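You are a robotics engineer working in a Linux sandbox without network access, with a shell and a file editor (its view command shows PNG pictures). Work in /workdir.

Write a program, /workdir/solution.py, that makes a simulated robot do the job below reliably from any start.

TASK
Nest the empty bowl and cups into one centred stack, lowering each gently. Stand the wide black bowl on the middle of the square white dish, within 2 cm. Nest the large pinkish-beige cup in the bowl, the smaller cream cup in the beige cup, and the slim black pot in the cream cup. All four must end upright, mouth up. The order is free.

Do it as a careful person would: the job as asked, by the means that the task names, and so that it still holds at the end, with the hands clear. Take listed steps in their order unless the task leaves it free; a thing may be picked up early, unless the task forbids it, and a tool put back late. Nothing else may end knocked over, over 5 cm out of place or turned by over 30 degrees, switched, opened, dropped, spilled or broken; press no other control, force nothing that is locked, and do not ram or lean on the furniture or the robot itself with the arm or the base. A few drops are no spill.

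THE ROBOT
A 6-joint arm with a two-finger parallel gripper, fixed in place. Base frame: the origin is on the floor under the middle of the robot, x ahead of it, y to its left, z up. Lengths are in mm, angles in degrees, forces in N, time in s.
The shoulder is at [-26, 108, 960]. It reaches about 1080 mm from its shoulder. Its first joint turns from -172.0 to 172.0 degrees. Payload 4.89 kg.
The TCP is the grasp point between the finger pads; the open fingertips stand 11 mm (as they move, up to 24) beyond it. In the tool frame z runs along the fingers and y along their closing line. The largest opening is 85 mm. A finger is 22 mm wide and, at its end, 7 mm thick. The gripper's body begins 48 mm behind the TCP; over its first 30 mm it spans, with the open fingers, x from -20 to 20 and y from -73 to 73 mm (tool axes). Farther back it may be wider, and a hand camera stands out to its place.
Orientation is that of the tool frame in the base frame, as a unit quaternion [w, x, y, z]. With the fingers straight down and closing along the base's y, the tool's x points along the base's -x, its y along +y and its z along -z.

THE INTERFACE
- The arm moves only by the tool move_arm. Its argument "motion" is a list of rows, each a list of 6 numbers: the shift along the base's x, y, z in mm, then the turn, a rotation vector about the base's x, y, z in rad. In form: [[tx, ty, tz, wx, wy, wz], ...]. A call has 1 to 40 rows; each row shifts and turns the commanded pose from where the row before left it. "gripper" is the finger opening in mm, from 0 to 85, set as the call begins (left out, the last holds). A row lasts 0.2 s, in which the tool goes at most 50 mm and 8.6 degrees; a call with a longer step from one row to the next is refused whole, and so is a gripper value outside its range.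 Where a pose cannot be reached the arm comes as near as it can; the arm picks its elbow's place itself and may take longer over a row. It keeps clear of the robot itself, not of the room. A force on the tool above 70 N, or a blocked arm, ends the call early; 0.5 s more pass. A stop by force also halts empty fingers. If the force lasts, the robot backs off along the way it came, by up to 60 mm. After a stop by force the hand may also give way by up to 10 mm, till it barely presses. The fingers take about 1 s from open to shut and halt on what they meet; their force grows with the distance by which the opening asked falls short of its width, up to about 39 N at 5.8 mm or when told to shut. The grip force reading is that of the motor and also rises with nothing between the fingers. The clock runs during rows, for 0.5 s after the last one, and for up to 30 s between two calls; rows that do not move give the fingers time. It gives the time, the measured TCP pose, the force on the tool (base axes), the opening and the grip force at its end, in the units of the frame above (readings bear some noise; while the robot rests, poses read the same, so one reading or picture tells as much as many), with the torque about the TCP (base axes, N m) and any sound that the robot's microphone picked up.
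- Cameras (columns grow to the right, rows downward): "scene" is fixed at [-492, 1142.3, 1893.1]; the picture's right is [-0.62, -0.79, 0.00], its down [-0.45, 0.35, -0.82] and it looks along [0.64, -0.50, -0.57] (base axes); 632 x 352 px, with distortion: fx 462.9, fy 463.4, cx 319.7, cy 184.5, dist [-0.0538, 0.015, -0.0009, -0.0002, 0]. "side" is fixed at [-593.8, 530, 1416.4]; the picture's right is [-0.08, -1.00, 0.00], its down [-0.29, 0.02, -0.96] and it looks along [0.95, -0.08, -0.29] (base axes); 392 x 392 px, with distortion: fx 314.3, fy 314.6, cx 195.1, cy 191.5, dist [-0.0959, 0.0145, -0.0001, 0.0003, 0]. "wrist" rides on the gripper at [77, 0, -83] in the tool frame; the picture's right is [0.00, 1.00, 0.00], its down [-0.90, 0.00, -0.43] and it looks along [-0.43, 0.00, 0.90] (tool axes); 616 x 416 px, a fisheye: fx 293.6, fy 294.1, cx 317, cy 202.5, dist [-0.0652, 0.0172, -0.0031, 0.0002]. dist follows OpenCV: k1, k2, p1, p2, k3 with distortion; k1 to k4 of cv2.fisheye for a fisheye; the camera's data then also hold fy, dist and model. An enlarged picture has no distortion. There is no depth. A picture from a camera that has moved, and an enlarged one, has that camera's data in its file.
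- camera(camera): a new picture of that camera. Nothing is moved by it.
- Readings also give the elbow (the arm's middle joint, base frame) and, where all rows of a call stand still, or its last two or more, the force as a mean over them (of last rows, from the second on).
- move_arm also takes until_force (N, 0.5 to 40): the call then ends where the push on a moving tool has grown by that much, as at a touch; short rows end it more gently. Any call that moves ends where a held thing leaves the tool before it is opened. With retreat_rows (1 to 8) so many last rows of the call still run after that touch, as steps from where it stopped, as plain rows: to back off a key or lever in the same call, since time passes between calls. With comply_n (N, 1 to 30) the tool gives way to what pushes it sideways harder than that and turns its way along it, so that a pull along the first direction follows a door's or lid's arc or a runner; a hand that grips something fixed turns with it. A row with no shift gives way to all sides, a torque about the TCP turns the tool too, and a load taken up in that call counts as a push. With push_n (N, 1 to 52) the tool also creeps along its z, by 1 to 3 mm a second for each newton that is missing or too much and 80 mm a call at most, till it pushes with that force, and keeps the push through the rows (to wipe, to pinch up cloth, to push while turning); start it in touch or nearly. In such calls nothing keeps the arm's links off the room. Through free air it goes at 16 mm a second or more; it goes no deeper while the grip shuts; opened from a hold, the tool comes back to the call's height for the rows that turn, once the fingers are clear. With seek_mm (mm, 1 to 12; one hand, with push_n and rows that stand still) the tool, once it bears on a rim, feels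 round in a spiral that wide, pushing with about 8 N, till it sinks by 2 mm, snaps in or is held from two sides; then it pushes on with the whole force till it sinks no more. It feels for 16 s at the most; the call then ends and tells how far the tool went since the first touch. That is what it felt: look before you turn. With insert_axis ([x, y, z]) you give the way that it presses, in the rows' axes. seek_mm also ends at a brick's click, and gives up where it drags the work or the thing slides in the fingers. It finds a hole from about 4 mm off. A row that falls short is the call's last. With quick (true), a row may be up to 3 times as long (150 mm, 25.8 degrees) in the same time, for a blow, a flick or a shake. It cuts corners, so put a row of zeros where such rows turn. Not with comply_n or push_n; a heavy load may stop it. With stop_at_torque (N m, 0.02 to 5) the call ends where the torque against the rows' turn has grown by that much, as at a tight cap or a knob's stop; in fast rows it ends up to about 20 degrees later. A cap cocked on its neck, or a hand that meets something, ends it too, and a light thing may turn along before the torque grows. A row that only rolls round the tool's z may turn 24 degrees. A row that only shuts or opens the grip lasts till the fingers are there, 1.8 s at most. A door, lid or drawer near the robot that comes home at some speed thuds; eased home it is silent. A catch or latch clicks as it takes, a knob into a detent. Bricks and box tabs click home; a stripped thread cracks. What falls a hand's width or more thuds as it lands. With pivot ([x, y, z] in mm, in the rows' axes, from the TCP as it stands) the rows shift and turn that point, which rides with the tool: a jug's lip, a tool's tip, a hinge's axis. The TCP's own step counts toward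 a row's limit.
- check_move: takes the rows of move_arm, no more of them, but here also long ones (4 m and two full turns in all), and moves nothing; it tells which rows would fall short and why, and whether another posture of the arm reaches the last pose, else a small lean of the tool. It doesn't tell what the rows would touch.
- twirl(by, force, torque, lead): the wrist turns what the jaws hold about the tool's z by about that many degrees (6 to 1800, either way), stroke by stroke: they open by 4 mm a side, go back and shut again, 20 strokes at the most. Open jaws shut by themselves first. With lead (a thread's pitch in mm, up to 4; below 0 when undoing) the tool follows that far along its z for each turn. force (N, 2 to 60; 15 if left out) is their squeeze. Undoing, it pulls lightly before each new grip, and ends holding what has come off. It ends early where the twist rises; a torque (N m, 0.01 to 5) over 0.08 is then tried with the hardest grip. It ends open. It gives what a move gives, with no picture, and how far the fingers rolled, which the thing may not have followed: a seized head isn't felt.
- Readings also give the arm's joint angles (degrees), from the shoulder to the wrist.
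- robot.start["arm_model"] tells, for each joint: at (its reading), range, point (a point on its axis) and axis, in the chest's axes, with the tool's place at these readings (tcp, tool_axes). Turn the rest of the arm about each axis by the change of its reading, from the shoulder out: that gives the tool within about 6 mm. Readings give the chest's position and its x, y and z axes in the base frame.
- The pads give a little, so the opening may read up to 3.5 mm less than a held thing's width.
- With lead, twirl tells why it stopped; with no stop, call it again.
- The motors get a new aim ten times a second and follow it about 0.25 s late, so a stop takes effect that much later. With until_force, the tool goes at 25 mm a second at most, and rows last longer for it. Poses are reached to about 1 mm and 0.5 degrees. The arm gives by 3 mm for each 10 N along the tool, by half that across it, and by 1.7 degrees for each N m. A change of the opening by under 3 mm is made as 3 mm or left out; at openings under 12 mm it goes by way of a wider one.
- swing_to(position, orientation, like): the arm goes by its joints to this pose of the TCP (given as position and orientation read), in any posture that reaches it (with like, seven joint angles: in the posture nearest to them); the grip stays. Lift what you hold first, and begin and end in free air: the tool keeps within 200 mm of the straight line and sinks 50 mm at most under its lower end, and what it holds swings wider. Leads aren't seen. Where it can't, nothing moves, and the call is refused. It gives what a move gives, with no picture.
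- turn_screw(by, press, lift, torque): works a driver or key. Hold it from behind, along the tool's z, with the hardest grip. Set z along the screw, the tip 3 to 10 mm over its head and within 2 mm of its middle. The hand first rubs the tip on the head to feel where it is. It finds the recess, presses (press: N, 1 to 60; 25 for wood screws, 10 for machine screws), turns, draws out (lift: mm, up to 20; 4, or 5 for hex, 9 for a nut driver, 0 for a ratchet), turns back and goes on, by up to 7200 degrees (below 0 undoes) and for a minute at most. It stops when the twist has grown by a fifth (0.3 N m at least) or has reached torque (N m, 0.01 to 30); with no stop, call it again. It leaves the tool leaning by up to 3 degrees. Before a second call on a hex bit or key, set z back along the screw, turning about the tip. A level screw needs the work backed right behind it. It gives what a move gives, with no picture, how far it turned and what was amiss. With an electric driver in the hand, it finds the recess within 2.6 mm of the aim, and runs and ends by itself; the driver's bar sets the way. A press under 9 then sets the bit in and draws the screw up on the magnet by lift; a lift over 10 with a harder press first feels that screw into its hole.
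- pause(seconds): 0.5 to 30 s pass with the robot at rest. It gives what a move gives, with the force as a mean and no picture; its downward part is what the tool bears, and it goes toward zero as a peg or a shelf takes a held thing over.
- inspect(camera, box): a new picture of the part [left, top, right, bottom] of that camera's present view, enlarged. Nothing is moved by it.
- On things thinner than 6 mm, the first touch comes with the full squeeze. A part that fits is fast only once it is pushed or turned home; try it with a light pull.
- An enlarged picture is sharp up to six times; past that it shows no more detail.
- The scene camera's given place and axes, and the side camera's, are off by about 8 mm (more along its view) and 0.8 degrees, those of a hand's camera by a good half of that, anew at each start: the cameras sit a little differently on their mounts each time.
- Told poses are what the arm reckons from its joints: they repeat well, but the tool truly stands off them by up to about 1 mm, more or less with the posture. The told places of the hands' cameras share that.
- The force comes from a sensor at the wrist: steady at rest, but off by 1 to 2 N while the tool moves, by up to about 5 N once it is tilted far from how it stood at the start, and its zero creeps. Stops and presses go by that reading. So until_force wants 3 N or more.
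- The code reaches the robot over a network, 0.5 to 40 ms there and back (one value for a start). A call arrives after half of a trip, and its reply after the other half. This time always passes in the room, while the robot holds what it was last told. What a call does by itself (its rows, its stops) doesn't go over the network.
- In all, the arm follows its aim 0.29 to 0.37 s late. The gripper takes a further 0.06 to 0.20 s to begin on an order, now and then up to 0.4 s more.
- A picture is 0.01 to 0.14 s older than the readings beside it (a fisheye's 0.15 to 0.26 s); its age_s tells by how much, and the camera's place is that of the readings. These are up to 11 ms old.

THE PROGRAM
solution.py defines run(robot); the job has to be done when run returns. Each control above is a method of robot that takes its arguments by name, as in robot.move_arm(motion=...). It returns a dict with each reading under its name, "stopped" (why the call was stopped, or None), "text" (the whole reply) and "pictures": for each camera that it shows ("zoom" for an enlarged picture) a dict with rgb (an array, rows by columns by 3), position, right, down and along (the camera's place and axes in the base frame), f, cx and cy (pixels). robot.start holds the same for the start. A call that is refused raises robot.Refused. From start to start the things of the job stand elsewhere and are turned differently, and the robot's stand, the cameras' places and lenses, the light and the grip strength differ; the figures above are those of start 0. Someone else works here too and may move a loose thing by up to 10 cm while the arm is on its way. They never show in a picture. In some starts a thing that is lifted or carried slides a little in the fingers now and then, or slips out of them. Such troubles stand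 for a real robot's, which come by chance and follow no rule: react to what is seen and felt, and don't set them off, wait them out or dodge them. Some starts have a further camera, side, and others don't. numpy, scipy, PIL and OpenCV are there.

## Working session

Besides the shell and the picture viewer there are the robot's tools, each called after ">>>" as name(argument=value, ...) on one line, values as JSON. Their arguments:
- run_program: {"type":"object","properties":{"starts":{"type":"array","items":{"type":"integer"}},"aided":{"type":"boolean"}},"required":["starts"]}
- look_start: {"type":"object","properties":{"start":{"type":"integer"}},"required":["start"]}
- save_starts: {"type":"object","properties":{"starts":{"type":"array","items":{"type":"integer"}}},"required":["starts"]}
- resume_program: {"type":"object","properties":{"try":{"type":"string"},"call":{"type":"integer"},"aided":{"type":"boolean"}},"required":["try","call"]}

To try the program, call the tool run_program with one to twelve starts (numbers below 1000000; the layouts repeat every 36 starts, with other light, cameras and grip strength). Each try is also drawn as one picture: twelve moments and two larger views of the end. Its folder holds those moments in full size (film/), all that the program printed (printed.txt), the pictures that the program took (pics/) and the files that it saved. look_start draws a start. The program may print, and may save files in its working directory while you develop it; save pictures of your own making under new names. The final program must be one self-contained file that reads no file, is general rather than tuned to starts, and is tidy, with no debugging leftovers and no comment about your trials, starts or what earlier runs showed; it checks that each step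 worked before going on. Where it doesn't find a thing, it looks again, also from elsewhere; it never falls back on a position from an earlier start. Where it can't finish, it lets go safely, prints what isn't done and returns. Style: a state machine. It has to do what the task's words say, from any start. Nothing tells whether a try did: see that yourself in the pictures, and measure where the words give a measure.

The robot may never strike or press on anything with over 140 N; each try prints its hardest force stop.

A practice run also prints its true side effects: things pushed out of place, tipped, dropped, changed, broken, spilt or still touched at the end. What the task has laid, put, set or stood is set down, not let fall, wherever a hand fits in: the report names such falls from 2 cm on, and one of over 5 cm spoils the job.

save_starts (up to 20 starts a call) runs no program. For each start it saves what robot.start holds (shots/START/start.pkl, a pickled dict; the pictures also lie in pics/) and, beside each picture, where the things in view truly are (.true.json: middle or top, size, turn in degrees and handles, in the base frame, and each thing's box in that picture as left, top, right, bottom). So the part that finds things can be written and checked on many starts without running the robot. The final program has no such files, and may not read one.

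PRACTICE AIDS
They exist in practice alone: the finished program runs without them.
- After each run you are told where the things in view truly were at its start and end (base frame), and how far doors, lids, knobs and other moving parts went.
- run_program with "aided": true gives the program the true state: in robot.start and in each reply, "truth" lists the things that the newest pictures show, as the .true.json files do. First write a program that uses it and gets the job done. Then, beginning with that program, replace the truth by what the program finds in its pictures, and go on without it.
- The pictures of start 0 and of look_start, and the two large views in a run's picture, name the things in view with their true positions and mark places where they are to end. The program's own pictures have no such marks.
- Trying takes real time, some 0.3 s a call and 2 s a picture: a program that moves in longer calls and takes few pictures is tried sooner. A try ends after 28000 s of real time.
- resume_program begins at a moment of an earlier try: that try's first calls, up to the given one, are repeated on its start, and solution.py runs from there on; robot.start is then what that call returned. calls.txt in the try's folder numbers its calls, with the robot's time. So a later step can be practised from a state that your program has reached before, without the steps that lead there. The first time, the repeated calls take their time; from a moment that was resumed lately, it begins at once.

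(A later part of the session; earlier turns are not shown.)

>>> run_program(starts=[166,145,147,148,149,151,153,156,157,158,168,176])

```text
start 166: the program ran to its end; ended at 281 s after 117 calls; force stops 0; side effects: none; picture: runs/021_start166/film.png
truly, at the start (base frame, mm): tint bowl middle [603.0, 660.0, 910.0], turned -118.0 degrees; pill dish middle [596.0, 322.0, 887.0], turned -111.0 degrees; brush cup middle [470.0, 194.0, 928.0], turned 0.0 degrees; tint bowl top [603.0, 660.0, 885.0], turned -118.0 degrees; dosing cup middle [605.0, -99.0, 918.0], turned -139.0 degrees; brush cup top [470.0, 194.0, 885.0], turned 0.0 degrees; brush pot middle [622.0, 784.0, 930.0], turned -118.0 degrees; dosing cup top [605.0, -99.0, 885.0], turned -139.0 degrees
truly, at the end (base frame, mm): tint bowl middle [596.0, 322.0, 914.0], turned -125.0 degrees; pill dish middle [596.0, 322.0, 887.0], turned -111.0 degrees; brush cup middle [597.0, 322.0, 937.0], turned 4.0 degrees; tint bowl top [596.0, 322.0, 889.0], turned -125.0 degrees; dosing cup middle [595.0, 322.0, 932.0], turned -128.0 degrees; brush cup top [597.0, 322.0, 894.0], turned 4.0 degrees; brush pot middle [596.0, 322.0, 949.0], turned -142.0 degrees; dosing cup top [595.0, 322.0, 899.0], turned -128.0 degrees; felt bit middle [748.0, 362.0, 893.0], turned to -0.0 degrees (shut 0.0, open 360.0); press-on nail holder middle [728.0, 480.0, 894.0], turned -90.0 degrees; nail buffer switch middle [748.0, 244.0, 911.0], slid to 0.0 (shut 0.0, open 13.0); nail buffer middle [748.0, 273.0, 893.0], turned -90.0 degrees; nail lamp start button middle [743.0, 615.0, 968.0], slid to -0.0 (shut 0.0, open 3.0); press-on nail holder middle [783.0, 480.0, 894.0], turned -90.0 degrees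; make-up mirror head middle [978.0, 380.0, 1090.0], turned to 0.0 degrees (shut 0.0, open 30.0); powder compact lid middle [853.0, 230.0, 895.0], turned to -0.0 degrees (shut 0.0, open 125.0)
truly, parts that move: nail lamp start button slides from 0 (shut) to 3 (open) mm: -0 at the start, -0 to -0 on the way, -0 at the end; felt bit turns from 0 (shut) to 360 (open) degrees: -0 at the start, -0 to -0 on the way, -0 at the end; powder compact lid turns from 0 (shut) to 125 (open) degrees: -0 at the start, -0 to -0 on the way, -0 at the end; nail buffer switch slides from 0 (shut) to 13 (open) mm: 0 at the start, 0 to 0 on the way, 0 at the end; brush washer start button slides from 0 (shut) to 3 (open) mm: -0 at the start, -0 to -0 on the way, -0 at the end; heated hair brush switch slides from 0 (shut) to 13 (open) mm: -0 at the start, -0 to -0 on the way, -0 at the end; safety outlet test button slides from 0 (shut) to 3 (open) mm: -0 at the start, -0 to -0 on the way, -0 at the end; safety outlet reset button slides from 0 (shut) to 3 (open) mm: -0 at the start, -0 to -0 on the way, -0 at the end
The black bowl stands 0.8 mm from the middle of the white dish
The beige cup stands 0.8 mm from the middle of the black bowl
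The cream cup stands 2.6 mm from the middle of the beige cup
The black pot stands 0.9 mm from the middle of the cream cup
Done: the bowl, both cups and the pot are nested on the dish

start 145: the program ran to its end; ended at 268 s after 115 calls; force stops 0; side effects: none; picture: runs/021_start145/film.png
truly, at the start (base frame, mm): tint bowl middle [427.0, 646.0, 910.0], turned -93.0 degrees; pill dish middle [581.0, 425.0, 887.0], turned 93.0 degrees; brush cup middle [433.0, 163.0, 928.0], turned -126.0 degrees; tint bowl top [427.0, 646.0, 885.0], turned -93.0 degrees; dosing cup middle [413.0, 258.0, 918.0], turned 81.0 degrees; brush cup top [433.0, 163.0, 885.0], turned -126.0 degrees; brush pot middle [619.0, 750.0, 930.0], turned 2.0 degrees; dosing cup top [413.0, 258.0, 885.0], turned 81.0 degrees
truly, at the end (base frame, mm): tint bowl middle [581.0, 425.0, 914.0], turned -114.0 degrees; pill dish middle [581.0, 425.0, 887.0], turned 93.0 degrees; brush cup middle [582.0, 425.0, 937.0], turned -111.0 degrees; tint bowl top [581.0, 425.0, 889.0], turned -114.0 degrees; dosing cup middle [582.0, 425.0, 932.0], turned 83.0 degrees; brush cup top [582.0, 425.0, 894.0], turned -111.0 degrees; brush pot middle [583.0, 425.0, 949.0], turned -42.0 degrees; dosing cup top [582.0, 425.0, 899.0], turned 83.0 degrees; nail lamp start button middle [693.0, 615.0, 968.0], slid to -0.0 (shut 0.0, open 3.0); press-on nail holder middle [678.0, 480.0, 894.0], turned -90.0 degrees; press-on nail holder middle [733.0, 480.0, 894.0], turned -90.0 degrees; nail lamp middle [723.0, 660.0, 922.0], turned -90.0 degrees; felt bit middle [698.0, 362.0, 893.0], turned to -0.0 degrees (shut 0.0, open 360.0); make-up mirror head middle [928.0, 380.0, 1090.0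], turned to 0.0 degrees (shut 0.0, open 30.0); nail buffer middle [698.0, 273.0, 893.0], turned -90.0 degrees; nail buffer switch middle [698.0, 244.0, 911.0], slid to 0.0 (shut 0.0, open 13.0)
truly, parts that move: nail lamp start button slides from 0 (shut) to 3 (open) mm: -0 at the start, -0 to -0 on the way, -0 at the end; felt bit turns from 0 (shut) to 360 (open) degrees: -0 at the start, -0 to -0 on the way, -0 at the end; nail buffer switch slides from 0 (shut) to 13 (open) mm: 0 at the start, 0 to 0 on the way, 0 at the end; powder compact lid turns from 0 (shut) to 125 (open) degrees: -0 at the start, -0 to -0 on the way, -0 at the end; brush washer start button slides from 0 (shut) to 3 (open) mm: -0 at the start, -0 to -0 on the way, -0 at the end; heated hair brush switch slides from 0 (shut) to 13 (open) mm: -0 at the start, -0 to -0 on the way, -0 at the end; hair dryer switch slides from 0 (shut) to 13 (open) mm: 0 at the start, 0 to 0 on the way, 0 at the end; safety outlet test button slides from 0 (shut) to 3 (open) mm: -0 at the start, -0 to -0 on the way, -0 at the end
The black bowl stands 0.8 mm from the middle of the white dish
The beige cup stands 0.7 mm from the middle of the black bowl
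The cream cup stands 0.2 mm from the middle of the beige cup
The black pot stands 0.8 mm from the middle of the cream cup
Done: the bowl, both cups and the pot are nested on the dish

start 147: the program ran to its end; ended at 307 s after 134 calls; force stops 0; side effects: none; picture: runs/021_start147/film.png
truly, at the start (base frame, mm): tint bowl middle [531.0, 600.0, 910.0], turned 80.0 degrees; pill dish middle [571.0, 280.0, 887.0], turned 36.0 degrees; brush cup middle [518.0, -38.0, 928.0], turned -91.0 degrees; tint bowl top [531.0, 600.0, 885.0], turned 80.0 degrees; dosing cup middle [457.0, 144.0, 918.0], turned 1.0 degrees; brush cup top [518.0, -38.0, 885.0], turned -91.0 degrees; brush pot middle [621.0, 876.0, 930.0], turned -118.0 degrees; dosing cup top [457.0, 144.0, 885.0], turned 1.0 degrees; nail buffer switch middle [698.0, 244.0, 911.0], slid to 0.0 (shut 0.0, open 13.0); heated hair brush middle [698.0, 20.0, 901.0], turned -90.0 degrees
truly, at the end (base frame, mm): tint bowl middle [571.0, 280.0, 914.0], turned 76.0 degrees; pill dish middle [572.0, 280.0, 887.0], turned 36.0 degrees; brush cup middle [574.0, 279.0, 937.0], turned -78.0 degrees; tint bowl top [571.0, 280.0, 889.0], turned 76.0 degrees; dosing cup middle [574.0, 279.0, 932.0], turned -3.0 degrees; brush cup top [574.0, 279.0, 894.0], turned -78.0 degrees; brush pot middle [574.0, 278.0, 949.0], turned -158.0 degrees; dosing cup top [574.0, 279.0, 899.0], turned -3.0 degrees; nail buffer switch middle [698.0, 244.0, 911.0], slid to 0.0 (shut 0.0, open 13.0); felt bit middle [698.0, 362.0, 893.0], turned to -0.0 degrees (shut 0.0, open 360.0); nail buffer middle [698.0, 273.0, 893.0], turned -90.0 degrees; make-up mirror head middle [928.0, 380.0, 1090.0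], turned to 0.0 degrees (shut 0.0, open 30.0); press-on nail holder middle [678.0, 480.0, 894.0], turned -90.0 degrees; press-on nail holder middle [733.0, 480.0, 894.0], turned -90.0 degrees; nail lamp start button middle [693.0, 615.0, 968.0], slid to -0.0 (shut 0.0, open 3.0); powder compact lid middle [803.0, 230.0, 895.0], turned to -0.0 degrees (shut 0.0, open 125.0)
truly, parts that move: nail buffer switch slides from 0 (shut) to 13 (open) mm: 0 at the start, 0 to 0 on the way, 0 at the end; nail lamp start button slides from 0 (shut) to 3 (open) mm: -0 at the start, -0 to -0 on the way, -0 at the end; felt bit turns from 0 (shut) to 360 (open) degrees: -0 at the start, -0 to -0 on the way, -0 at the end; powder compact lid turns from 0 (shut) to 125 (open) degrees: -0 at the start, -0 to -0 on the way, -0 at the end; heated hair brush switch slides from 0 (shut) to 13 (open) mm: -0 at the start, -0 to -0 on the way, -0 at the end; brush washer start button slides from 0 (shut) to 3 (open) mm: -0 at the start, -0 to -0 on the way, -0 at the end; hair dryer switch slides from 0 (shut) to 13 (open) mm: 0 at the start, 0 to 0 on the way, 0 at the end; safety outlet test button slides from 0 (shut) to 3 (open) mm: -0 at the start, -0 to -0 on the way, -0 at the end
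The black bowl stands 1.2 mm from the middle of the white dish
The beige cup has slipped
The beige cup stands 1.3 mm from the middle of the black bowl
The cream cup stands 0.2 mm from the middle of the beige cup
The black pot stands 0.0 mm from the middle of the cream cup
Done: the bowl, both cups and the pot are nested on the dish

start 148: the program ran to its end; ended at 249 s after 114 calls; force stops 0; side effects: none; picture: runs/021_start148/film.png
truly, at the start (base frame, mm): tint bowl middle [558.0, 499.0, 910.0], turned -2.0 degrees; pill dish middle [450.0, 357.0, 887.0], turned 94.0 degrees; brush cup middle [613.0, 304.0, 928.0], turned 150.0 degrees; dosing cup middle [422.0, 214.0, 918.0], turned 62.0 degrees; brush cup top [613.0, 304.0, 885.0], turned 150.0 degrees; brush pot middle [422.0, 768.0, 930.0], turned 82.0 degrees; dosing cup top [422.0, 214.0, 885.0], turned 62.0 degrees
truly, at the end (base frame, mm): tint bowl middle [451.0, 357.0, 914.0], turned -7.0 degrees; pill dish middle [450.0, 357.0, 887.0], turned 94.0 degrees; brush cup middle [452.0, 357.0, 937.0], turned 150.0 degrees; tint bowl top [451.0, 357.0, 889.0], turned -7.0 degrees; dosing cup middle [452.0, 357.0, 932.0], turned 57.0 degrees; brush cup top [452.0, 357.0, 894.0], turned 150.0 degrees; brush pot middle [453.0, 356.0, 949.0], turned 85.0 degrees; dosing cup top [452.0, 357.0, 899.0], turned 57.0 degrees; felt bit middle [698.0, 412.0, 893.0], turned to -0.0 degrees (shut 0.0, open 360.0); press-on nail holder middle [678.0, 530.0, 894.0], turned -90.0 degrees; nail buffer switch middle [698.0, 294.0, 911.0], slid to 0.0 (shut 0.0, open 13.0); nail buffer middle [698.0, 323.0, 893.0], turned -90.0 degrees; nail lamp start button middle [693.0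, 665.0, 968.0], slid to -0.0 (shut 0.0, open 3.0); press-on nail holder middle [733.0, 530.0, 894.0], turned -90.0 degrees; nail lamp middle [723.0, 710.0, 922.0], turned -90.0 degrees; make-up mirror head middle [928.0, 430.0, 1090.0], turned to 0.0 degrees (shut 0.0, open 30.0)
truly, parts that move: felt bit turns from 0 (shut) to 360 (open) degrees: -0 at the start, -0 to -0 on the way, -0 at the end; nail buffer switch slides from 0 (shut) to 13 (open) mm: 0 at the start, 0 to 0 on the way, 0 at the end; nail lamp start button slides from 0 (shut) to 3 (open) mm: -0 at the start, -0 to -0 on the way, -0 at the end; powder compact lid turns from 0 (shut) to 125 (open) degrees: -0 at the start, -0 to -0 on the way, -0 at the end; brush washer start button slides from 0 (shut) to 3 (open) mm: -0 at the start, -0 to -0 on the way, -0 at the end; heated hair brush switch slides from 0 (shut) to 13 (open) mm: -0 at the start, -0 to -0 on the way, -0 at the end; hair dryer switch slides from 0 (shut) to 13 (open) mm: 0 at the start, 0 to 0 on the way, 0 at the end; safety outlet test button slides from 0 (shut) to 3 (open) mm: -0 at the start, -0 to -0 on the way, -0 at the end
The black bowl stands 2.0 mm from the middle of the white dish
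The beige cup stands 0.4 mm from the middle of the black bowl
The cream cup stands 0.6 mm from the middle of the beige cup
The black pot has slipped
The black pot stands 0.6 mm from the middle of the cream cup
Done: the bowl, both cups and the pot are nested on the dish

start 149: the program ran to its end; ended at 270 s after 115 calls; force stops 0; side effects: none; picture: runs/021_start149/film.png
truly, at the start (base frame, mm): tint bowl middle [503.0, 516.0, 910.0], turned 165.0 degrees; pill dish middle [619.0, 306.0, 887.0], turned -108.0 degrees; brush cup middle [483.0, -33.0, 928.0], turned -144.0 degrees; tint bowl top [503.0, 516.0, 885.0], turned 165.0 degrees; dosing cup middle [465.0, 165.0, 918.0], turned 106.0 degrees; brush cup top [483.0, -33.0, 885.0], turned -144.0 degrees; brush pot middle [642.0, 771.0, 930.0], turned -131.0 degrees; dosing cup top [465.0, 165.0, 885.0], turned 106.0 degrees; heated hair brush middle [748.0, 20.0, 901.0], turned -90.0 degrees; heat mat middle [748.0, 20.0, 881.0], turned -90.0 degrees
truly, at the end (base frame, mm): tint bowl middle [619.0, 306.0, 914.0], turned 156.0 degrees; pill dish middle [619.0, 306.0, 887.0], turned -108.0 degrees; brush cup middle [619.0, 306.0, 937.0], turned -156.0 degrees; tint bowl top [619.0, 306.0, 889.0], turned 156.0 degrees; dosing cup middle [620.0, 306.0, 932.0], turned 111.0 degrees; brush cup top [619.0, 306.0, 894.0], turned -156.0 degrees; brush pot middle [621.0, 305.0, 949.0], turned -155.0 degrees; dosing cup top [620.0, 306.0, 899.0], turned 111.0 degrees; felt bit middle [748.0, 362.0, 893.0], turned to -0.0 degrees (shut 0.0, open 360.0); nail buffer switch middle [748.0, 244.0, 911.0], slid to 0.0 (shut 0.0, open 13.0); nail buffer middle [748.0, 273.0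, 893.0], turned -90.0 degrees; press-on nail holder middle [728.0, 480.0, 894.0], turned -90.0 degrees; make-up mirror head middle [978.0, 380.0, 1090.0], turned to 0.0 degrees (shut 0.0, open 30.0); press-on nail holder middle [783.0, 480.0, 894.0], turned -90.0 degrees; nail lamp start button middle [743.0, 615.0, 968.0], slid to -0.0 (shut 0.0, open 3.0); powder compact lid middle [853.0, 230.0, 895.0], turned to -0.0 degrees (shut 0.0, open 125.0)
truly, parts that move: safety outlet test button slides from 0 (shut) to 3 (open) mm: -0 at the start, -0 to -0 on the way, -0 at the end; safety outlet reset button slides from 0 (shut) to 3 (open) mm: -0 at the start, -0 to -0 on the way, -0 at the end; heated hair brush switch slides from 0 (shut) to 13 (open) mm: -0 at the start, -0 to -0 on the way, -0 at the end; nail buffer switch slides from 0 (shut) to 13 (open) mm: 0 at the start, 0 to 0 on the way, 0 at the end; powder compact lid turns from 0 (shut) to 125 (open) degrees: -0 at the start, -0 to -0 on the way, -0 at the end; felt bit turns from 0 (shut) to 360 (open) degrees: -0 at the start, -0 to -0 on the way, -0 at the end; nail lamp start button slides from 0 (shut) to 3 (open) mm: -0 at the start, -0 to -0 on the way, -0 at the end; make-up mirror head turns from 0 (shut) to 30 (open) degrees: 0 at the start, 0 to 0 on the way, 0 at the end
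The black bowl stands 0.8 mm from the middle of the white dish
The beige cup stands 0.0 mm from the middle of the black bowl
The cream cup stands 0.5 mm from the middle of the beige cup
The black pot stands 1.8 mm from the middle of the cream cup
Done: the bowl, both cups and the pot are nested on the dish

start 151: the program ran to its end; ended at 262 s after 121 calls; force stops 0; side effects: none; picture: runs/021_start151/film.png
truly, at the start (base frame, mm): tint bowl middle [447.0, 579.0, 910.0], turned -69.0 degrees; pill dish middle [478.0, 329.0, 887.0], turned 158.0 degrees; brush cup middle [450.0, 41.0, 928.0], turned 173.0 degrees; tint bowl top [447.0, 579.0, 885.0], turned -69.0 degrees; dosing cup middle [417.0, -50.0, 918.0], turned 73.0 degrees; brush cup top [450.0, 41.0, 885.0], turned 173.0 degrees; brush pot middle [606.0, 609.0, 930.0], turned -2.0 degrees; dosing cup top [417.0, -50.0, 885.0], turned 73.0 degrees; heated hair brush switch middle [698.0, -71.0, 916.0], slid to -0.0 (shut 0.0, open 13.0); wig stand middle [878.0, -150.0, 1048.0], turned -90.0 degrees; heated hair brush middle [698.0, 20.0, 901.0], turned -90.0 degrees; heat mat middle [698.0, 20.0, 881.0], turned -90.0 degrees; wig middle [886.0, -150.0, 1121.0], turned -90.0 degrees; comb middle [683.0, -250.0, 883.0], turned -90.0 degrees
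truly, at the end (base frame, mm): tint bowl middle [479.0, 330.0, 914.0], turned -69.0 degrees; pill dish middle [478.0, 329.0, 887.0], turned 158.0 degrees; brush cup middle [479.0, 329.0, 937.0], turned 171.0 degrees; tint bowl top [479.0, 330.0, 889.0], turned -69.0 degrees; dosing cup middle [479.0, 328.0, 932.0], turned 74.0 degrees; brush cup top [479.0, 329.0, 894.0], turned 171.0 degrees; brush pot middle [480.0, 327.0, 949.0], turned -4.0 degrees; dosing cup top [479.0, 328.0, 899.0], turned 74.0 degrees; press-on nail holder middle [678.0, 480.0, 894.0], turned -90.0 degrees; felt bit middle [698.0, 362.0, 893.0], turned to -0.0 degrees (shut 0.0, open 360.0); nail lamp start button middle [693.0, 615.0, 968.0], slid to -0.0 (shut 0.0, open 3.0); nail buffer switch middle [698.0, 244.0, 911.0], slid to 0.0 (shut 0.0, open 13.0); nail buffer middle [698.0, 273.0, 893.0], turned -90.0 degrees; press-on nail holder middle [733.0, 480.0, 894.0], turned -90.0 degrees; make-up mirror head middle [928.0, 380.0, 1090.0], turned to 0.0 degrees (shut 0.0, open 30.0); nail lamp middle [723.0, 660.0, 922.0], turned -90.0 degrees
truly, parts that move: heated hair brush switch slides from 0 (shut) to 13 (open) mm: -0 at the start, -0 to -0 on the way, -0 at the end; safety outlet test button slides from 0 (shut) to 3 (open) mm: -0 at the start, -0 to -0 on the way, -0 at the end; safety outlet reset button slides from 0 (shut) to 3 (open) mm: -0 at the start, -0 to -0 on the way, -0 at the end; hair dryer switch slides from 0 (shut) to 13 (open) mm: 0 at the start, 0 to 0 on the way, 0 at the end; nail buffer switch slides from 0 (shut) to 13 (open) mm: 0 at the start, 0 to 0 on the way, 0 at the end; brush washer start button slides from 0 (shut) to 3 (open) mm: -0 at the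 start, -0 to -0 on the way, -0 at the end; felt bit turns from 0 (shut) to 360 (open) degrees: -0 at the start, -0 to -0 on the way, -0 at the end; powder compact lid turns from 0 (shut) to 125 (open) degrees: -0 at the start, -0 to -0 on the way, -0 at the end
The black bowl stands 2.0 mm from the middle of the white dish
The beige cup is not as it was last seen; coming in anew
The beige cup stands 1.2 mm from the middle of the black bowl
The cream cup stands 0.8 mm from the middle of the beige cup
The black pot has slipped
The black pot stands 0.4 mm from the middle of the cream cup
Done: the bowl, both cups and the pot are nested on the dish

start 153: the program ran to its end; ended at 281 s after 124 calls; force stops 0; side effects: none; picture: runs/021_start153/film.png
truly, at the start (base frame, mm): tint bowl middle [528.0, 515.0, 910.0], turned -159.0 degrees; pill dish middle [538.0, 267.0, 887.0], turned -139.0 degrees; brush cup middle [374.0, 243.0, 928.0], turned 20.0 degrees; tint bowl top [528.0, 515.0, 885.0], turned -159.0 degrees; dosing cup middle [399.0, 65.0, 918.0], turned 15.0 degrees; brush cup top [374.0, 243.0, 885.0], turned 20.0 degrees; brush pot middle [425.0, 817.0, 930.0], turned -46.0 degrees; dosing cup top [399.0, 65.0, 885.0], turned 15.0 degrees; nail buffer switch middle [648.0, 194.0, 911.0], slid to 0.0 (shut 0.0, open 13.0)
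truly, at the end (base frame, mm): tint bowl middle [538.0, 267.0, 914.0], turned -173.0 degrees; pill dish middle [538.0, 267.0, 887.0], turned -139.0 degrees; brush cup middle [539.0, 268.0, 937.0], turned 30.0 degrees; tint bowl top [538.0, 267.0, 889.0], turned -173.0 degrees; dosing cup middle [540.0, 268.0, 932.0], turned 18.0 degrees; brush cup top [539.0, 268.0, 894.0], turned 30.0 degrees; brush pot middle [541.0, 267.0, 949.0], turned -78.0 degrees; dosing cup top [540.0, 268.0, 899.0], turned 18.0 degrees; felt bit middle [648.0, 312.0, 893.0], turned to -0.0 degrees (shut 0.0, open 360.0); make-up mirror head middle [878.0, 330.0, 1090.0], turned to 0.0 degrees (shut 0.0, open 30.0); press-on nail holder middle [628.0, 430.0, 894.0], turned -90.0 degrees; nail buffer switch middle [648.0, 194.0, 911.0], slid to 0.0 (shut 0.0, open 13.0); nail buffer middle [648.0, 223.0, 893.0], turned -90.0 degrees; press-on nail holder middle [683.0, 430.0, 894.0], turned -90.0 degrees; nail lamp start button middle [643.0, 565.0, 968.0], slid to -0.0 (shut 0.0, open 3.0); powder compact lid middle [753.0, 180.0, 895.0], turned to -0.0 degrees (shut 0.0, open 125.0)
truly, parts that move: nail buffer switch slides from 0 (shut) to 13 (open) mm: 0 at the start, 0 to 0 on the way, 0 at the end; nail lamp start button slides from 0 (shut) to 3 (open) mm: -0 at the start, -0 to -0 on the way, -0 at the end; felt bit turns from 0 (shut) to 360 (open) degrees: -0 at the start, -0 to -0 on the way, -0 at the end; powder compact lid turns from 0 (shut) to 125 (open) degrees: -0 at the start, -0 to -0 on the way, -0 at the end; make-up mirror head turns from 0 (shut) to 30 (open) degrees: 0 at the start, 0 to 0 on the way, 0 at the end; brush washer start button slides from 0 (shut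) to 3 (open) mm: -0 at the start, -0 to -0 on the way, -0 at the end; heated hair brush switch slides from 0 (shut) to 13 (open) mm: -0 at the start, -0 to -0 on the way, -0 at the end; scrub disc turns from 0 (shut) to 360 (open) degrees: -0 at the start, -0 to -0 on the way, -0 at the end
The black bowl stands 1.1 mm from the middle of the white dish
The beige cup stands 1.0 mm from the middle of the black bowl
The cream cup stands 0.4 mm from the middle of the beige cup
The black pot stands 1.7 mm from the middle of the cream cup
Done: the bowl, both cups and the pot are nested on the dish

start 156: the program ran to its end; ended at 264 s after 116 calls; force stops 0; side effects: none; picture: runs/021_start156/film.png
truly, at the start (base frame, mm): tint bowl middle [506.0, 605.0, 910.0], turned 61.0 degrees; pill dish middle [413.0, 428.0, 887.0], turned 117.0 degrees; brush cup middle [502.0, 280.0, 928.0], turned 96.0 degrees; tint bowl top [506.0, 605.0, 885.0], turned 61.0 degrees; dosing cup middle [412.0, 247.0, 918.0], turned -81.0 degrees; brush cup top [502.0, 280.0, 885.0], turned 96.0 degrees; brush pot middle [449.0, 942.0, 930.0], turned -69.0 degrees; dosing cup top [412.0, 247.0, 885.0], turned -81.0 degrees
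truly, at the end (base frame, mm): tint bowl middle [413.0, 429.0, 914.0], turned 69.0 degrees; pill dish middle [413.0, 428.0, 887.0], turned 117.0 degrees; brush cup middle [414.0, 429.0, 937.0], turned 99.0 degrees; tint bowl top [413.0, 429.0, 889.0], turned 69.0 degrees; dosing cup middle [414.0, 429.0, 932.0], turned -81.0 degrees; brush cup top [414.0, 429.0, 894.0], turned 99.0 degrees; brush pot middle [414.0, 429.0, 949.0], turned -132.0 degrees; dosing cup top [414.0, 429.0, 899.0], turned -81.0 degrees; nail lamp start button middle [643.0, 665.0, 968.0], slid to -0.0 (shut 0.0, open 3.0); press-on nail holder middle [628.0, 530.0, 894.0], turned -90.0 degrees; felt bit middle [648.0, 412.0, 893.0], turned to -0.0 degrees (shut 0.0, open 360.0); press-on nail holder middle [683.0, 530.0, 894.0], turned -90.0 degrees; nail buffer middle [648.0, 323.0, 893.0], turned -90.0 degrees; nail buffer switch middle [648.0, 294.0, 911.0], slid to 0.0 (shut 0.0, open 13.0); nail lamp middle [673.0, 710.0, 922.0], turned -90.0 degrees
truly, parts that move: nail lamp start button slides from 0 (shut) to 3 (open) mm: -0 at the start, -0 to -0 on the way, -0 at the end; felt bit turns from 0 (shut) to 360 (open) degrees: -0 at the start, -0 to -0 on the way, -0 at the end; nail buffer switch slides from 0 (shut) to 13 (open) mm: 0 at the start, 0 to 0 on the way, 0 at the end; make-up mirror head turns from 0 (shut) to 30 (open) degrees: 0 at the start, 0 to 0 on the way, 0 at the end; powder compact lid turns from 0 (shut) to 125 (open) degrees: -0 at the start, -0 to -0 on the way, -0 at the end; brush washer start button slides from 0 (shut) to 3 (open) mm: -0 at the start, -0 to -0 on the way, -0 at the end; heated hair brush switch slides from 0 (shut) to 13 (open) mm: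 -0 at the start, -0 to -0 on the way, -0 at the end; scrub disc turns from 0 (shut) to 360 (open) degrees: -0 at the start, -0 to -0 on the way, -0 at the end
The black bowl stands 0.2 mm from the middle of the white dish
The beige cup stands 1.0 mm from the middle of the black bowl
The cream cup stands 0.2 mm from the middle of the beige cup
The black pot stands 0.7 mm from the middle of the cream cup
Done: the bowl, both cups and the pot are nested on the dish

start 157: the program ran to its end; ended at 264 s after 115 calls; force stops 0; side effects: none; picture: runs/021_start157/film.png
truly, at the start (base frame, mm): tint bowl middle [629.0, 625.0, 910.0], turned 17.0 degrees; pill dish middle [634.0, 370.0, 887.0], turned 39.0 degrees; brush cup middle [590.0, 209.0, 928.0], turned 65.0 degrees; tint bowl top [629.0, 625.0, 885.0], turned 17.0 degrees; dosing cup middle [474.0, 299.0, 918.0], turned -174.0 degrees; brush cup top [590.0, 209.0, 885.0], turned 65.0 degrees; brush pot middle [556.0, 835.0, 930.0], turned -7.0 degrees; dosing cup top [474.0, 299.0, 885.0], turned -174.0 degrees; nail buffer switch middle [748.0, 294.0, 911.0], slid to 0.0 (shut 0.0, open 13.0); heated hair brush middle [748.0, 70.0, 901.0], turned -90.0 degrees
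truly, at the end (base frame, mm): tint bowl middle [633.0, 371.0, 914.0], turned 12.0 degrees; pill dish middle [634.0, 370.0, 887.0], turned 39.0 degrees; brush cup middle [635.0, 371.0, 937.0], turned 61.0 degrees; tint bowl top [633.0, 371.0, 889.0], turned 12.0 degrees; dosing cup middle [635.0, 372.0, 932.0], turned -177.0 degrees; brush cup top [635.0, 371.0, 894.0], turned 61.0 degrees; brush pot middle [636.0, 372.0, 949.0], turned -49.0 degrees; dosing cup top [635.0, 372.0, 899.0], turned -177.0 degrees; felt bit middle [748.0, 412.0, 893.0], turned to -0.0 degrees (shut 0.0, open 360.0); press-on nail holder middle [728.0, 530.0, 894.0], turned -90.0 degrees; make-up mirror head middle [978.0, 430.0, 1090.0], turned to 0.0 degrees (shut 0.0, open 30.0); nail buffer switch middle [748.0, 294.0, 911.0], slid to 0.0 (shut 0.0, open 13.0); nail buffer middle [748.0, 323.0, 893.0], turned -90.0 degrees; nail lamp start button middle [743.0, 665.0, 968.0], slid to -0.0 (shut 0.0, open 3.0); press-on nail holder middle [783.0, 530.0, 894.0], turned -90.0 degrees; powder compact lid middle [853.0, 280.0, 895.0], turned to -0.0 degrees (shut 0.0, open 125.0)
truly, parts that move: nail buffer switch slides from 0 (shut) to 13 (open) mm: 0 at the start, 0 to 0 on the way, 0 at the end; felt bit turns from 0 (shut) to 360 (open) degrees: -0 at the start, -0 to -0 on the way, -0 at the end; powder compact lid turns from 0 (shut) to 125 (open) degrees: -0 at the start, -0 to -0 on the way, -0 at the end; heated hair brush switch slides from 0 (shut) to 13 (open) mm: -0 at the start, -0 to -0 on the way, -0 at the end; safety outlet test button slides from 0 (shut) to 3 (open) mm: -0 at the start, -0 to -0 on the way, -0 at the end; safety outlet reset button slides from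 0 (shut) to 3 (open) mm: -0 at the start, -0 to -0 on the way, -0 at the end; nail lamp start button slides from 0 (shut) to 3 (open) mm: -0 at the start, -0 to -0 on the way, -0 at the end; make-up mirror switch slides from 0 (shut) to 13 (open) mm: 0 at the start, 0 to 0 on the way, 0 at the end
The black bowl stands 0.2 mm from the middle of the white dish
The beige cup stands 0.9 mm from the middle of the black bowl
The cream cup stands 0.8 mm from the middle of the beige cup
The black pot stands 1.8 mm from the middle of the cream cup
Done: the bowl, both cups and the pot are nested on the dish

start 158: the program ran to its end; ended at 325 s after 146 calls; force stops 0; side effects: wig stand was pushed out of place; picture: runs/021_start158/film.png
truly, at the start (base frame, mm): tint bowl middle [483.0, 808.0, 910.0], turned 122.0 degrees; pill dish middle [488.0, 245.0, 887.0], turned -85.0 degrees; brush cup middle [372.0, 245.0, 928.0], turned -102.0 degrees; tint bowl top [483.0, 808.0, 885.0], turned 122.0 degrees; dosing cup middle [384.0, -28.0, 918.0], turned 32.0 degrees; brush cup top [372.0, 245.0, 885.0], turned -102.0 degrees; brush pot middle [361.0, 937.0, 930.0], turned 15.0 degrees; dosing cup top [384.0, -28.0, 885.0], turned 32.0 degrees
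truly, at the end (base frame, mm): tint bowl middle [488.0, 245.0, 914.0], turned 80.0 degrees; pill dish middle [488.0, 245.0, 887.0], turned -85.0 degrees; brush cup middle [488.0, 245.0, 937.0], turned -109.0 degrees; tint bowl top [488.0, 245.0, 889.0], turned 80.0 degrees; dosing cup middle [489.0, 246.0, 932.0], turned 36.0 degrees; brush cup top [488.0, 245.0, 894.0], turned -109.0 degrees; brush pot middle [488.0, 247.0, 949.0], turned -36.0 degrees; dosing cup top [489.0, 246.0, 899.0], turned 36.0 degrees; nail buffer switch middle [648.0, 294.0, 911.0], slid to 0.0 (shut 0.0, open 13.0); nail buffer middle [648.0, 323.0, 893.0], turned -90.0 degrees; felt bit middle [648.0, 412.0, 893.0], turned to -0.0 degrees (shut 0.0, open 360.0); powder compact lid middle [753.0, 280.0, 895.0], turned to -0.0 degrees (shut 0.0, open 125.0); powder compact middle [753.0, 280.0, 885.0], turned -82.0 degrees; make-up mirror head middle [878.0, 430.0, 1090.0], turned to 0.0 degrees (shut 0.0, open 30.0); press-on nail holder middle [628.0, 530.0, 894.0], turned -90.0 degrees; heated hair brush middle [648.0, 70.0, 901.0], turned -90.0 degrees
truly, parts that move: nail lamp start button slides from 0 (shut) to 3 (open) mm: -0 at the start, -0 to -0 on the way, -0 at the end; felt bit turns from 0 (shut) to 360 (open) degrees: -0 at the start, -0 to -0 on the way, -0 at the end; make-up mirror head turns from 0 (shut) to 30 (open) degrees: 0 at the start, 0 to 0 on the way, 0 at the end; nail buffer switch slides from 0 (shut) to 13 (open) mm: 0 at the start, 0 to 0 on the way, 0 at the end; powder compact lid turns from 0 (shut) to 125 (open) degrees: -0 at the start, -0 to -0 on the way, -0 at the end; brush washer start button slides from 0 (shut) to 3 (open) mm: -0 at the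 start, -0 to -0 on the way, -0 at the end; heated hair brush switch slides from 0 (shut) to 13 (open) mm: -0 at the start, -0 to -0 on the way, -0 at the end; scrub disc turns from 0 (shut) to 360 (open) degrees: -0 at the start, -0 to -0 on the way, -0 at the end
The black bowl has slipped
The black bowl stands 0.9 mm from the middle of the white dish
The beige cup stands 0.4 mm from the middle of the black bowl
The cream cup stands 0.9 mm from the middle of the beige cup
The black pot has slipped
The black pot stands 1.1 mm from the middle of the cream cup
Done: the bowl, both cups and the pot are nested on the dish

start 168: the program ran to its end; ended at 266 s after 116 calls; force stops 0; side effects: none; picture: runs/021_start168/film.png
truly, at the start (base frame, mm): tint bowl middle [643.0, 648.0, 910.0], turned -92.0 degrees; pill dish middle [576.0, 322.0, 887.0], turned -138.0 degrees; brush cup middle [629.0, 66.0, 928.0], turned -98.0 degrees; tint bowl top [643.0, 648.0, 885.0], turned -92.0 degrees; dosing cup middle [504.0, 65.0, 918.0], turned -105.0 degrees; brush cup top [629.0, 66.0, 885.0], turned -98.0 degrees; brush pot middle [565.0, 851.0, 930.0], turned 111.0 degrees; dosing cup top [504.0, 65.0, 885.0], turned -105.0 degrees; heated hair brush middle [748.0, 20.0, 901.0], turned -90.0 degrees
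truly, at the end (base frame, mm): tint bowl middle [576.0, 322.0, 914.0], turned -97.0 degrees; pill dish middle [576.0, 322.0, 887.0], turned -138.0 degrees; brush cup middle [577.0, 321.0, 937.0], turned -104.0 degrees; tint bowl top [576.0, 322.0, 889.0], turned -97.0 degrees; dosing cup middle [578.0, 320.0, 932.0], turned -109.0 degrees; brush cup top [577.0, 321.0, 894.0], turned -104.0 degrees; brush pot middle [579.0, 320.0, 949.0], turned 69.0 degrees; dosing cup top [578.0, 321.0, 899.0], turned -109.0 degrees; felt bit middle [748.0, 362.0, 893.0], turned to -0.0 degrees (shut 0.0, open 360.0); press-on nail holder middle [728.0, 480.0, 894.0], turned -90.0 degrees; nail buffer switch middle [748.0, 244.0, 911.0], slid to 0.0 (shut 0.0, open 13.0); nail buffer middle [748.0, 273.0, 893.0], turned -90.0 degrees; nail lamp start button middle [743.0, 615.0, 968.0], slid to -0.0 (shut 0.0, open 3.0); press-on nail holder middle [783.0, 480.0, 894.0], turned -90.0 degrees; make-up mirror head middle [978.0, 380.0, 1090.0], turned to 0.0 degrees (shut 0.0, open 30.0); powder compact lid middle [853.0, 230.0, 895.0], turned to -0.0 degrees (shut 0.0, open 125.0)
truly, parts that move: nail lamp start button slides from 0 (shut) to 3 (open) mm: -0 at the start, -0 to -0 on the way, -0 at the end; felt bit turns from 0 (shut) to 360 (open) degrees: -0 at the start, -0 to -0 on the way, -0 at the end; nail buffer switch slides from 0 (shut) to 13 (open) mm: 0 at the start, 0 to 0 on the way, 0 at the end; powder compact lid turns from 0 (shut) to 125 (open) degrees: -0 at the start, -0 to -0 on the way, -0 at the end; heated hair brush switch slides from 0 (shut) to 13 (open) mm: -0 at the start, -0 to -0 on the way, -0 at the end; safety outlet reset button slides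 from 0 (shut) to 3 (open) mm: -0 at the start, -0 to -0 on the way, -0 at the end; safety outlet test button slides from 0 (shut) to 3 (open) mm: -0 at the start, -0 to -0 on the way, -0 at the end; make-up mirror head turns from 0 (shut) to 30 (open) degrees: 0 at the start, 0 to 0 on the way, 0 at the end
The black bowl stands 1.1 mm from the middle of the white dish
The beige cup stands 0.6 mm from the middle of the black bowl
The cream cup stands 0.2 mm from the middle of the beige cup
The black pot stands 2.1 mm from the middle of the cream cup
Done: the bowl, both cups and the pot are nested on the dish

start 176: the program ran to its end; ended at 226 s after 98 calls; force stops 0; side effects: none; picture: runs/021_start176/film.png
truly, at the start (base frame, mm): tint bowl middle [445.0, 525.0, 910.0], turned -173.0 degrees; pill dish middle [437.0, 120.0, 887.0], turned -177.0 degrees; brush cup middle [568.0, 175.0, 928.0], turned 111.0 degrees; tint bowl top [445.0, 525.0, 885.0], turned -173.0 degrees; dosing cup middle [518.0, -135.0, 918.0], turned 70.0 degrees; brush cup top [568.0, 175.0, 885.0], turned 111.0 degrees; brush pot middle [434.0, 629.0, 930.0], turned 132.0 degrees; dosing cup top [518.0, -135.0, 885.0], turned 70.0 degrees; heated hair brush switch middle [698.0, -121.0, 916.0], slid to -0.0 (shut 0.0, open 13.0); heated hair brush middle [698.0, -30.0, 901.0], turned -90.0 degrees; wig stand middle [878.0, -200.0, 1048.0], turned -90.0 degrees; heat mat middle [698.0, -30.0, 881.0], turned -90.0 degrees; wig middle [886.0, -200.0, 1121.0], turned -90.0 degrees; comb middle [683.0, -300.0, 883.0], turned -90.0 degrees; nail buffer switch middle [698.0, 194.0, 911.0], slid to 0.0 (shut 0.0, open 13.0)
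truly, at the end (base frame, mm): tint bowl middle [437.0, 120.0, 914.0], turned 162.0 degrees; pill dish middle [437.0, 120.0, 887.0], turned -177.0 degrees; brush cup middle [438.0, 120.0, 937.0], turned 110.0 degrees; tint bowl top [437.0, 120.0, 889.0], turned 162.0 degrees; dosing cup middle [438.0, 121.0, 932.0], turned 90.0 degrees; brush cup top [438.0, 120.0, 894.0], turned 110.0 degrees; brush pot middle [438.0, 120.0, 949.0], turned 120.0 degrees; dosing cup top [438.0, 121.0, 899.0], turned 90.0 degrees; nail buffer switch middle [698.0, 194.0, 911.0], slid to 0.0 (shut 0.0, open 13.0); nail buffer middle [698.0, 223.0, 893.0], turned -90.0 degrees; felt bit middle [698.0, 312.0, 893.0], turned to -0.0 degrees (shut 0.0, open 360.0); heated hair brush middle [698.0, -30.0, 901.0], turned -90.0 degrees; heat mat middle [698.0, -30.0, 881.0], turned -90.0 degrees; powder compact lid middle [803.0, 180.0, 895.0], turned to -0.0 degrees (shut 0.0, open 125.0); powder compact middle [803.0, 180.0, 885.0], turned -82.0 degrees; press-on nail holder middle [678.0, 430.0, 894.0], turned -90.0 degrees
truly, parts that move: heated hair brush switch slides from 0 (shut) to 13 (open) mm: -0 at the start, -0 to -0 on the way, -0 at the end; nail buffer switch slides from 0 (shut) to 13 (open) mm: 0 at the start, 0 to 0 on the way, 0 at the end; safety outlet test button slides from 0 (shut) to 3 (open) mm: -0 at the start, -0 to -0 on the way, -0 at the end; safety outlet reset button slides from 0 (shut) to 3 (open) mm: -0 at the start, -0 to -0 on the way, -0 at the end; brush washer start button slides from 0 (shut) to 3 (open) mm: -0 at the start, -0 to -0 on the way, -0 at the end; powder compact lid turns from 0 (shut) to 125 (open) degrees: -0 at the start, -0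 to -0 on the way, -0 at the end; felt bit turns from 0 (shut) to 360 (open) degrees: -0 at the start, -0 to -0 on the way, -0 at the end; nail lamp start button slides from 0 (shut) to 3 (open) mm: -0 at the start, -0 to -0 on the way, -0 at the end
The black bowl stands 1.3 mm from the middle of the white dish
The beige cup stands 0.4 mm from the middle of the black bowl
The cream cup stands 0.2 mm from the middle of the beige cup
The black pot stands 1.0 mm from the middle of the cream cup
Done: the bowl, both cups and the pot are nested on the dish
```

```bash
cd /workdir && sed -n 13,18p runs/021_start158/calls.txt | tr '\n' ';'; cat > solution.py <<'E'
def run(robot):
    for cam,box in (('scene',None),('scene',[300,40,460,180])):
        c=robot.camera(camera=cam) if box is None else robot.inspect(camera=cam,box=box)
        tr=c['truth']; tr=tr.get('things',tr) if isinstance(tr,dict) else tr
        print(c['position'],[(t['name'],t.get('centre'),t.get('yaw')) for t in tr if 'wig' in t['name']])
E
```

```text
13 42.8 s move_arm;14 42.8 s camera;15 69.3 s move_arm;16 73.2 s move_arm;17 73.2 s camera;18 75.2 s move_arm;
```

>>> resume_program(try="021_start158", call=16, aided=true)

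```text
start 158: the program crashed; ended at 73 s after 1 calls; force stops 0; side effects: wig stand was pushed out of place; picture: runs/022_start158/film.png
truly, at the start (base frame, mm): tint bowl middle [483.0, 808.0, 910.0], turned 122.0 degrees; pill dish middle [488.0, 245.0, 887.0], turned -85.0 degrees; brush cup middle [372.0, 245.0, 928.0], turned -102.0 degrees; tint bowl top [483.0, 808.0, 885.0], turned 122.0 degrees; dosing cup middle [384.0, -28.0, 918.0], turned 32.0 degrees; brush cup top [372.0, 245.0, 885.0], turned -102.0 degrees; brush pot middle [361.0, 937.0, 930.0], turned 15.0 degrees; dosing cup top [384.0, -28.0, 885.0], turned 32.0 degrees
truly, at the end (base frame, mm): tint bowl middle [483.0, 808.0, 910.0], turned 122.0 degrees; pill dish middle [488.0, 245.0, 887.0], turned -85.0 degrees; brush cup middle [372.0, 245.0, 928.0], turned -102.0 degrees; tint bowl top [483.0, 808.0, 885.0], turned 122.0 degrees; dosing cup middle [384.0, -28.0, 918.0], turned 32.0 degrees; brush cup top [372.0, 245.0, 885.0], turned -102.0 degrees; brush pot middle [361.0, 937.0, 930.0], turned 15.0 degrees; dosing cup top [384.0, -28.0, 885.0], turned 32.0 degrees; nail polish cap middle [646.0, 865.0, 936.0], turned -63.0 degrees; nail lamp start button middle [643.0, 665.0, 968.0], slid to -0.0 (shut 0.0, open 3.0); nail polish bottle middle [646.0, 865.0, 905.0], turned -63.0 degrees; nail polish cap middle [658.0, 910.0, 936.0], turned -72.0 degrees; nail lamp middle [673.0, 710.0, 922.0], turned -90.0 degrees; nail polish cap middle [646.0, 955.0, 936.0], turned -81.0 degrees; nail polish bottle middle [658.0, 910.0, 905.0], turned -72.0 degrees; nail polish bottle middle [646.0, 955.0, 905.0], turned -81.0 degrees
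truly, parts that move: nail lamp start button slides from 0 (shut) to 3 (open) mm: -0 at the start, -0 to -0 on the way, -0 at the end; felt bit turns from 0 (shut) to 360 (open) degrees: -0 at the start, -0 to -0 on the way, -0 at the end; make-up mirror head turns from 0 (shut) to 30 (open) degrees: 0 at the start, 0 to 0 on the way, 0 at the end; powder compact lid turns from 0 (shut) to 125 (open) degrees: -0 at the start, -0 to -0 on the way, -0 at the end; brush washer start button slides from 0 (shut) to 3 (open) mm: -0 at the start, -0 to -0 on the way, -0 at the end; heated hair brush switch slides from 0 (shut) to 13 (open) mm: -0 at the start, -0 to -0 on the way, -0 at the end; scrub disc turns from 0 (shut) to 360 (open) degrees: -0 at the start, -0 to -0 on the way, -0 at the end; hair dryer switch slides from 0 (shut) to 13 (open) mm: 0 at the start, 0 to 0 on the way, 0 at the end
Traceback (most recent call last):
  File "solution.py", line 5, in run
    print(c['position'],[(t['name'],t.get('centre'),t.get('yaw')) for t in tr if 'wig' in t['name']])
          ~^^^^^^^^^^^^
KeyError: 'position'
```

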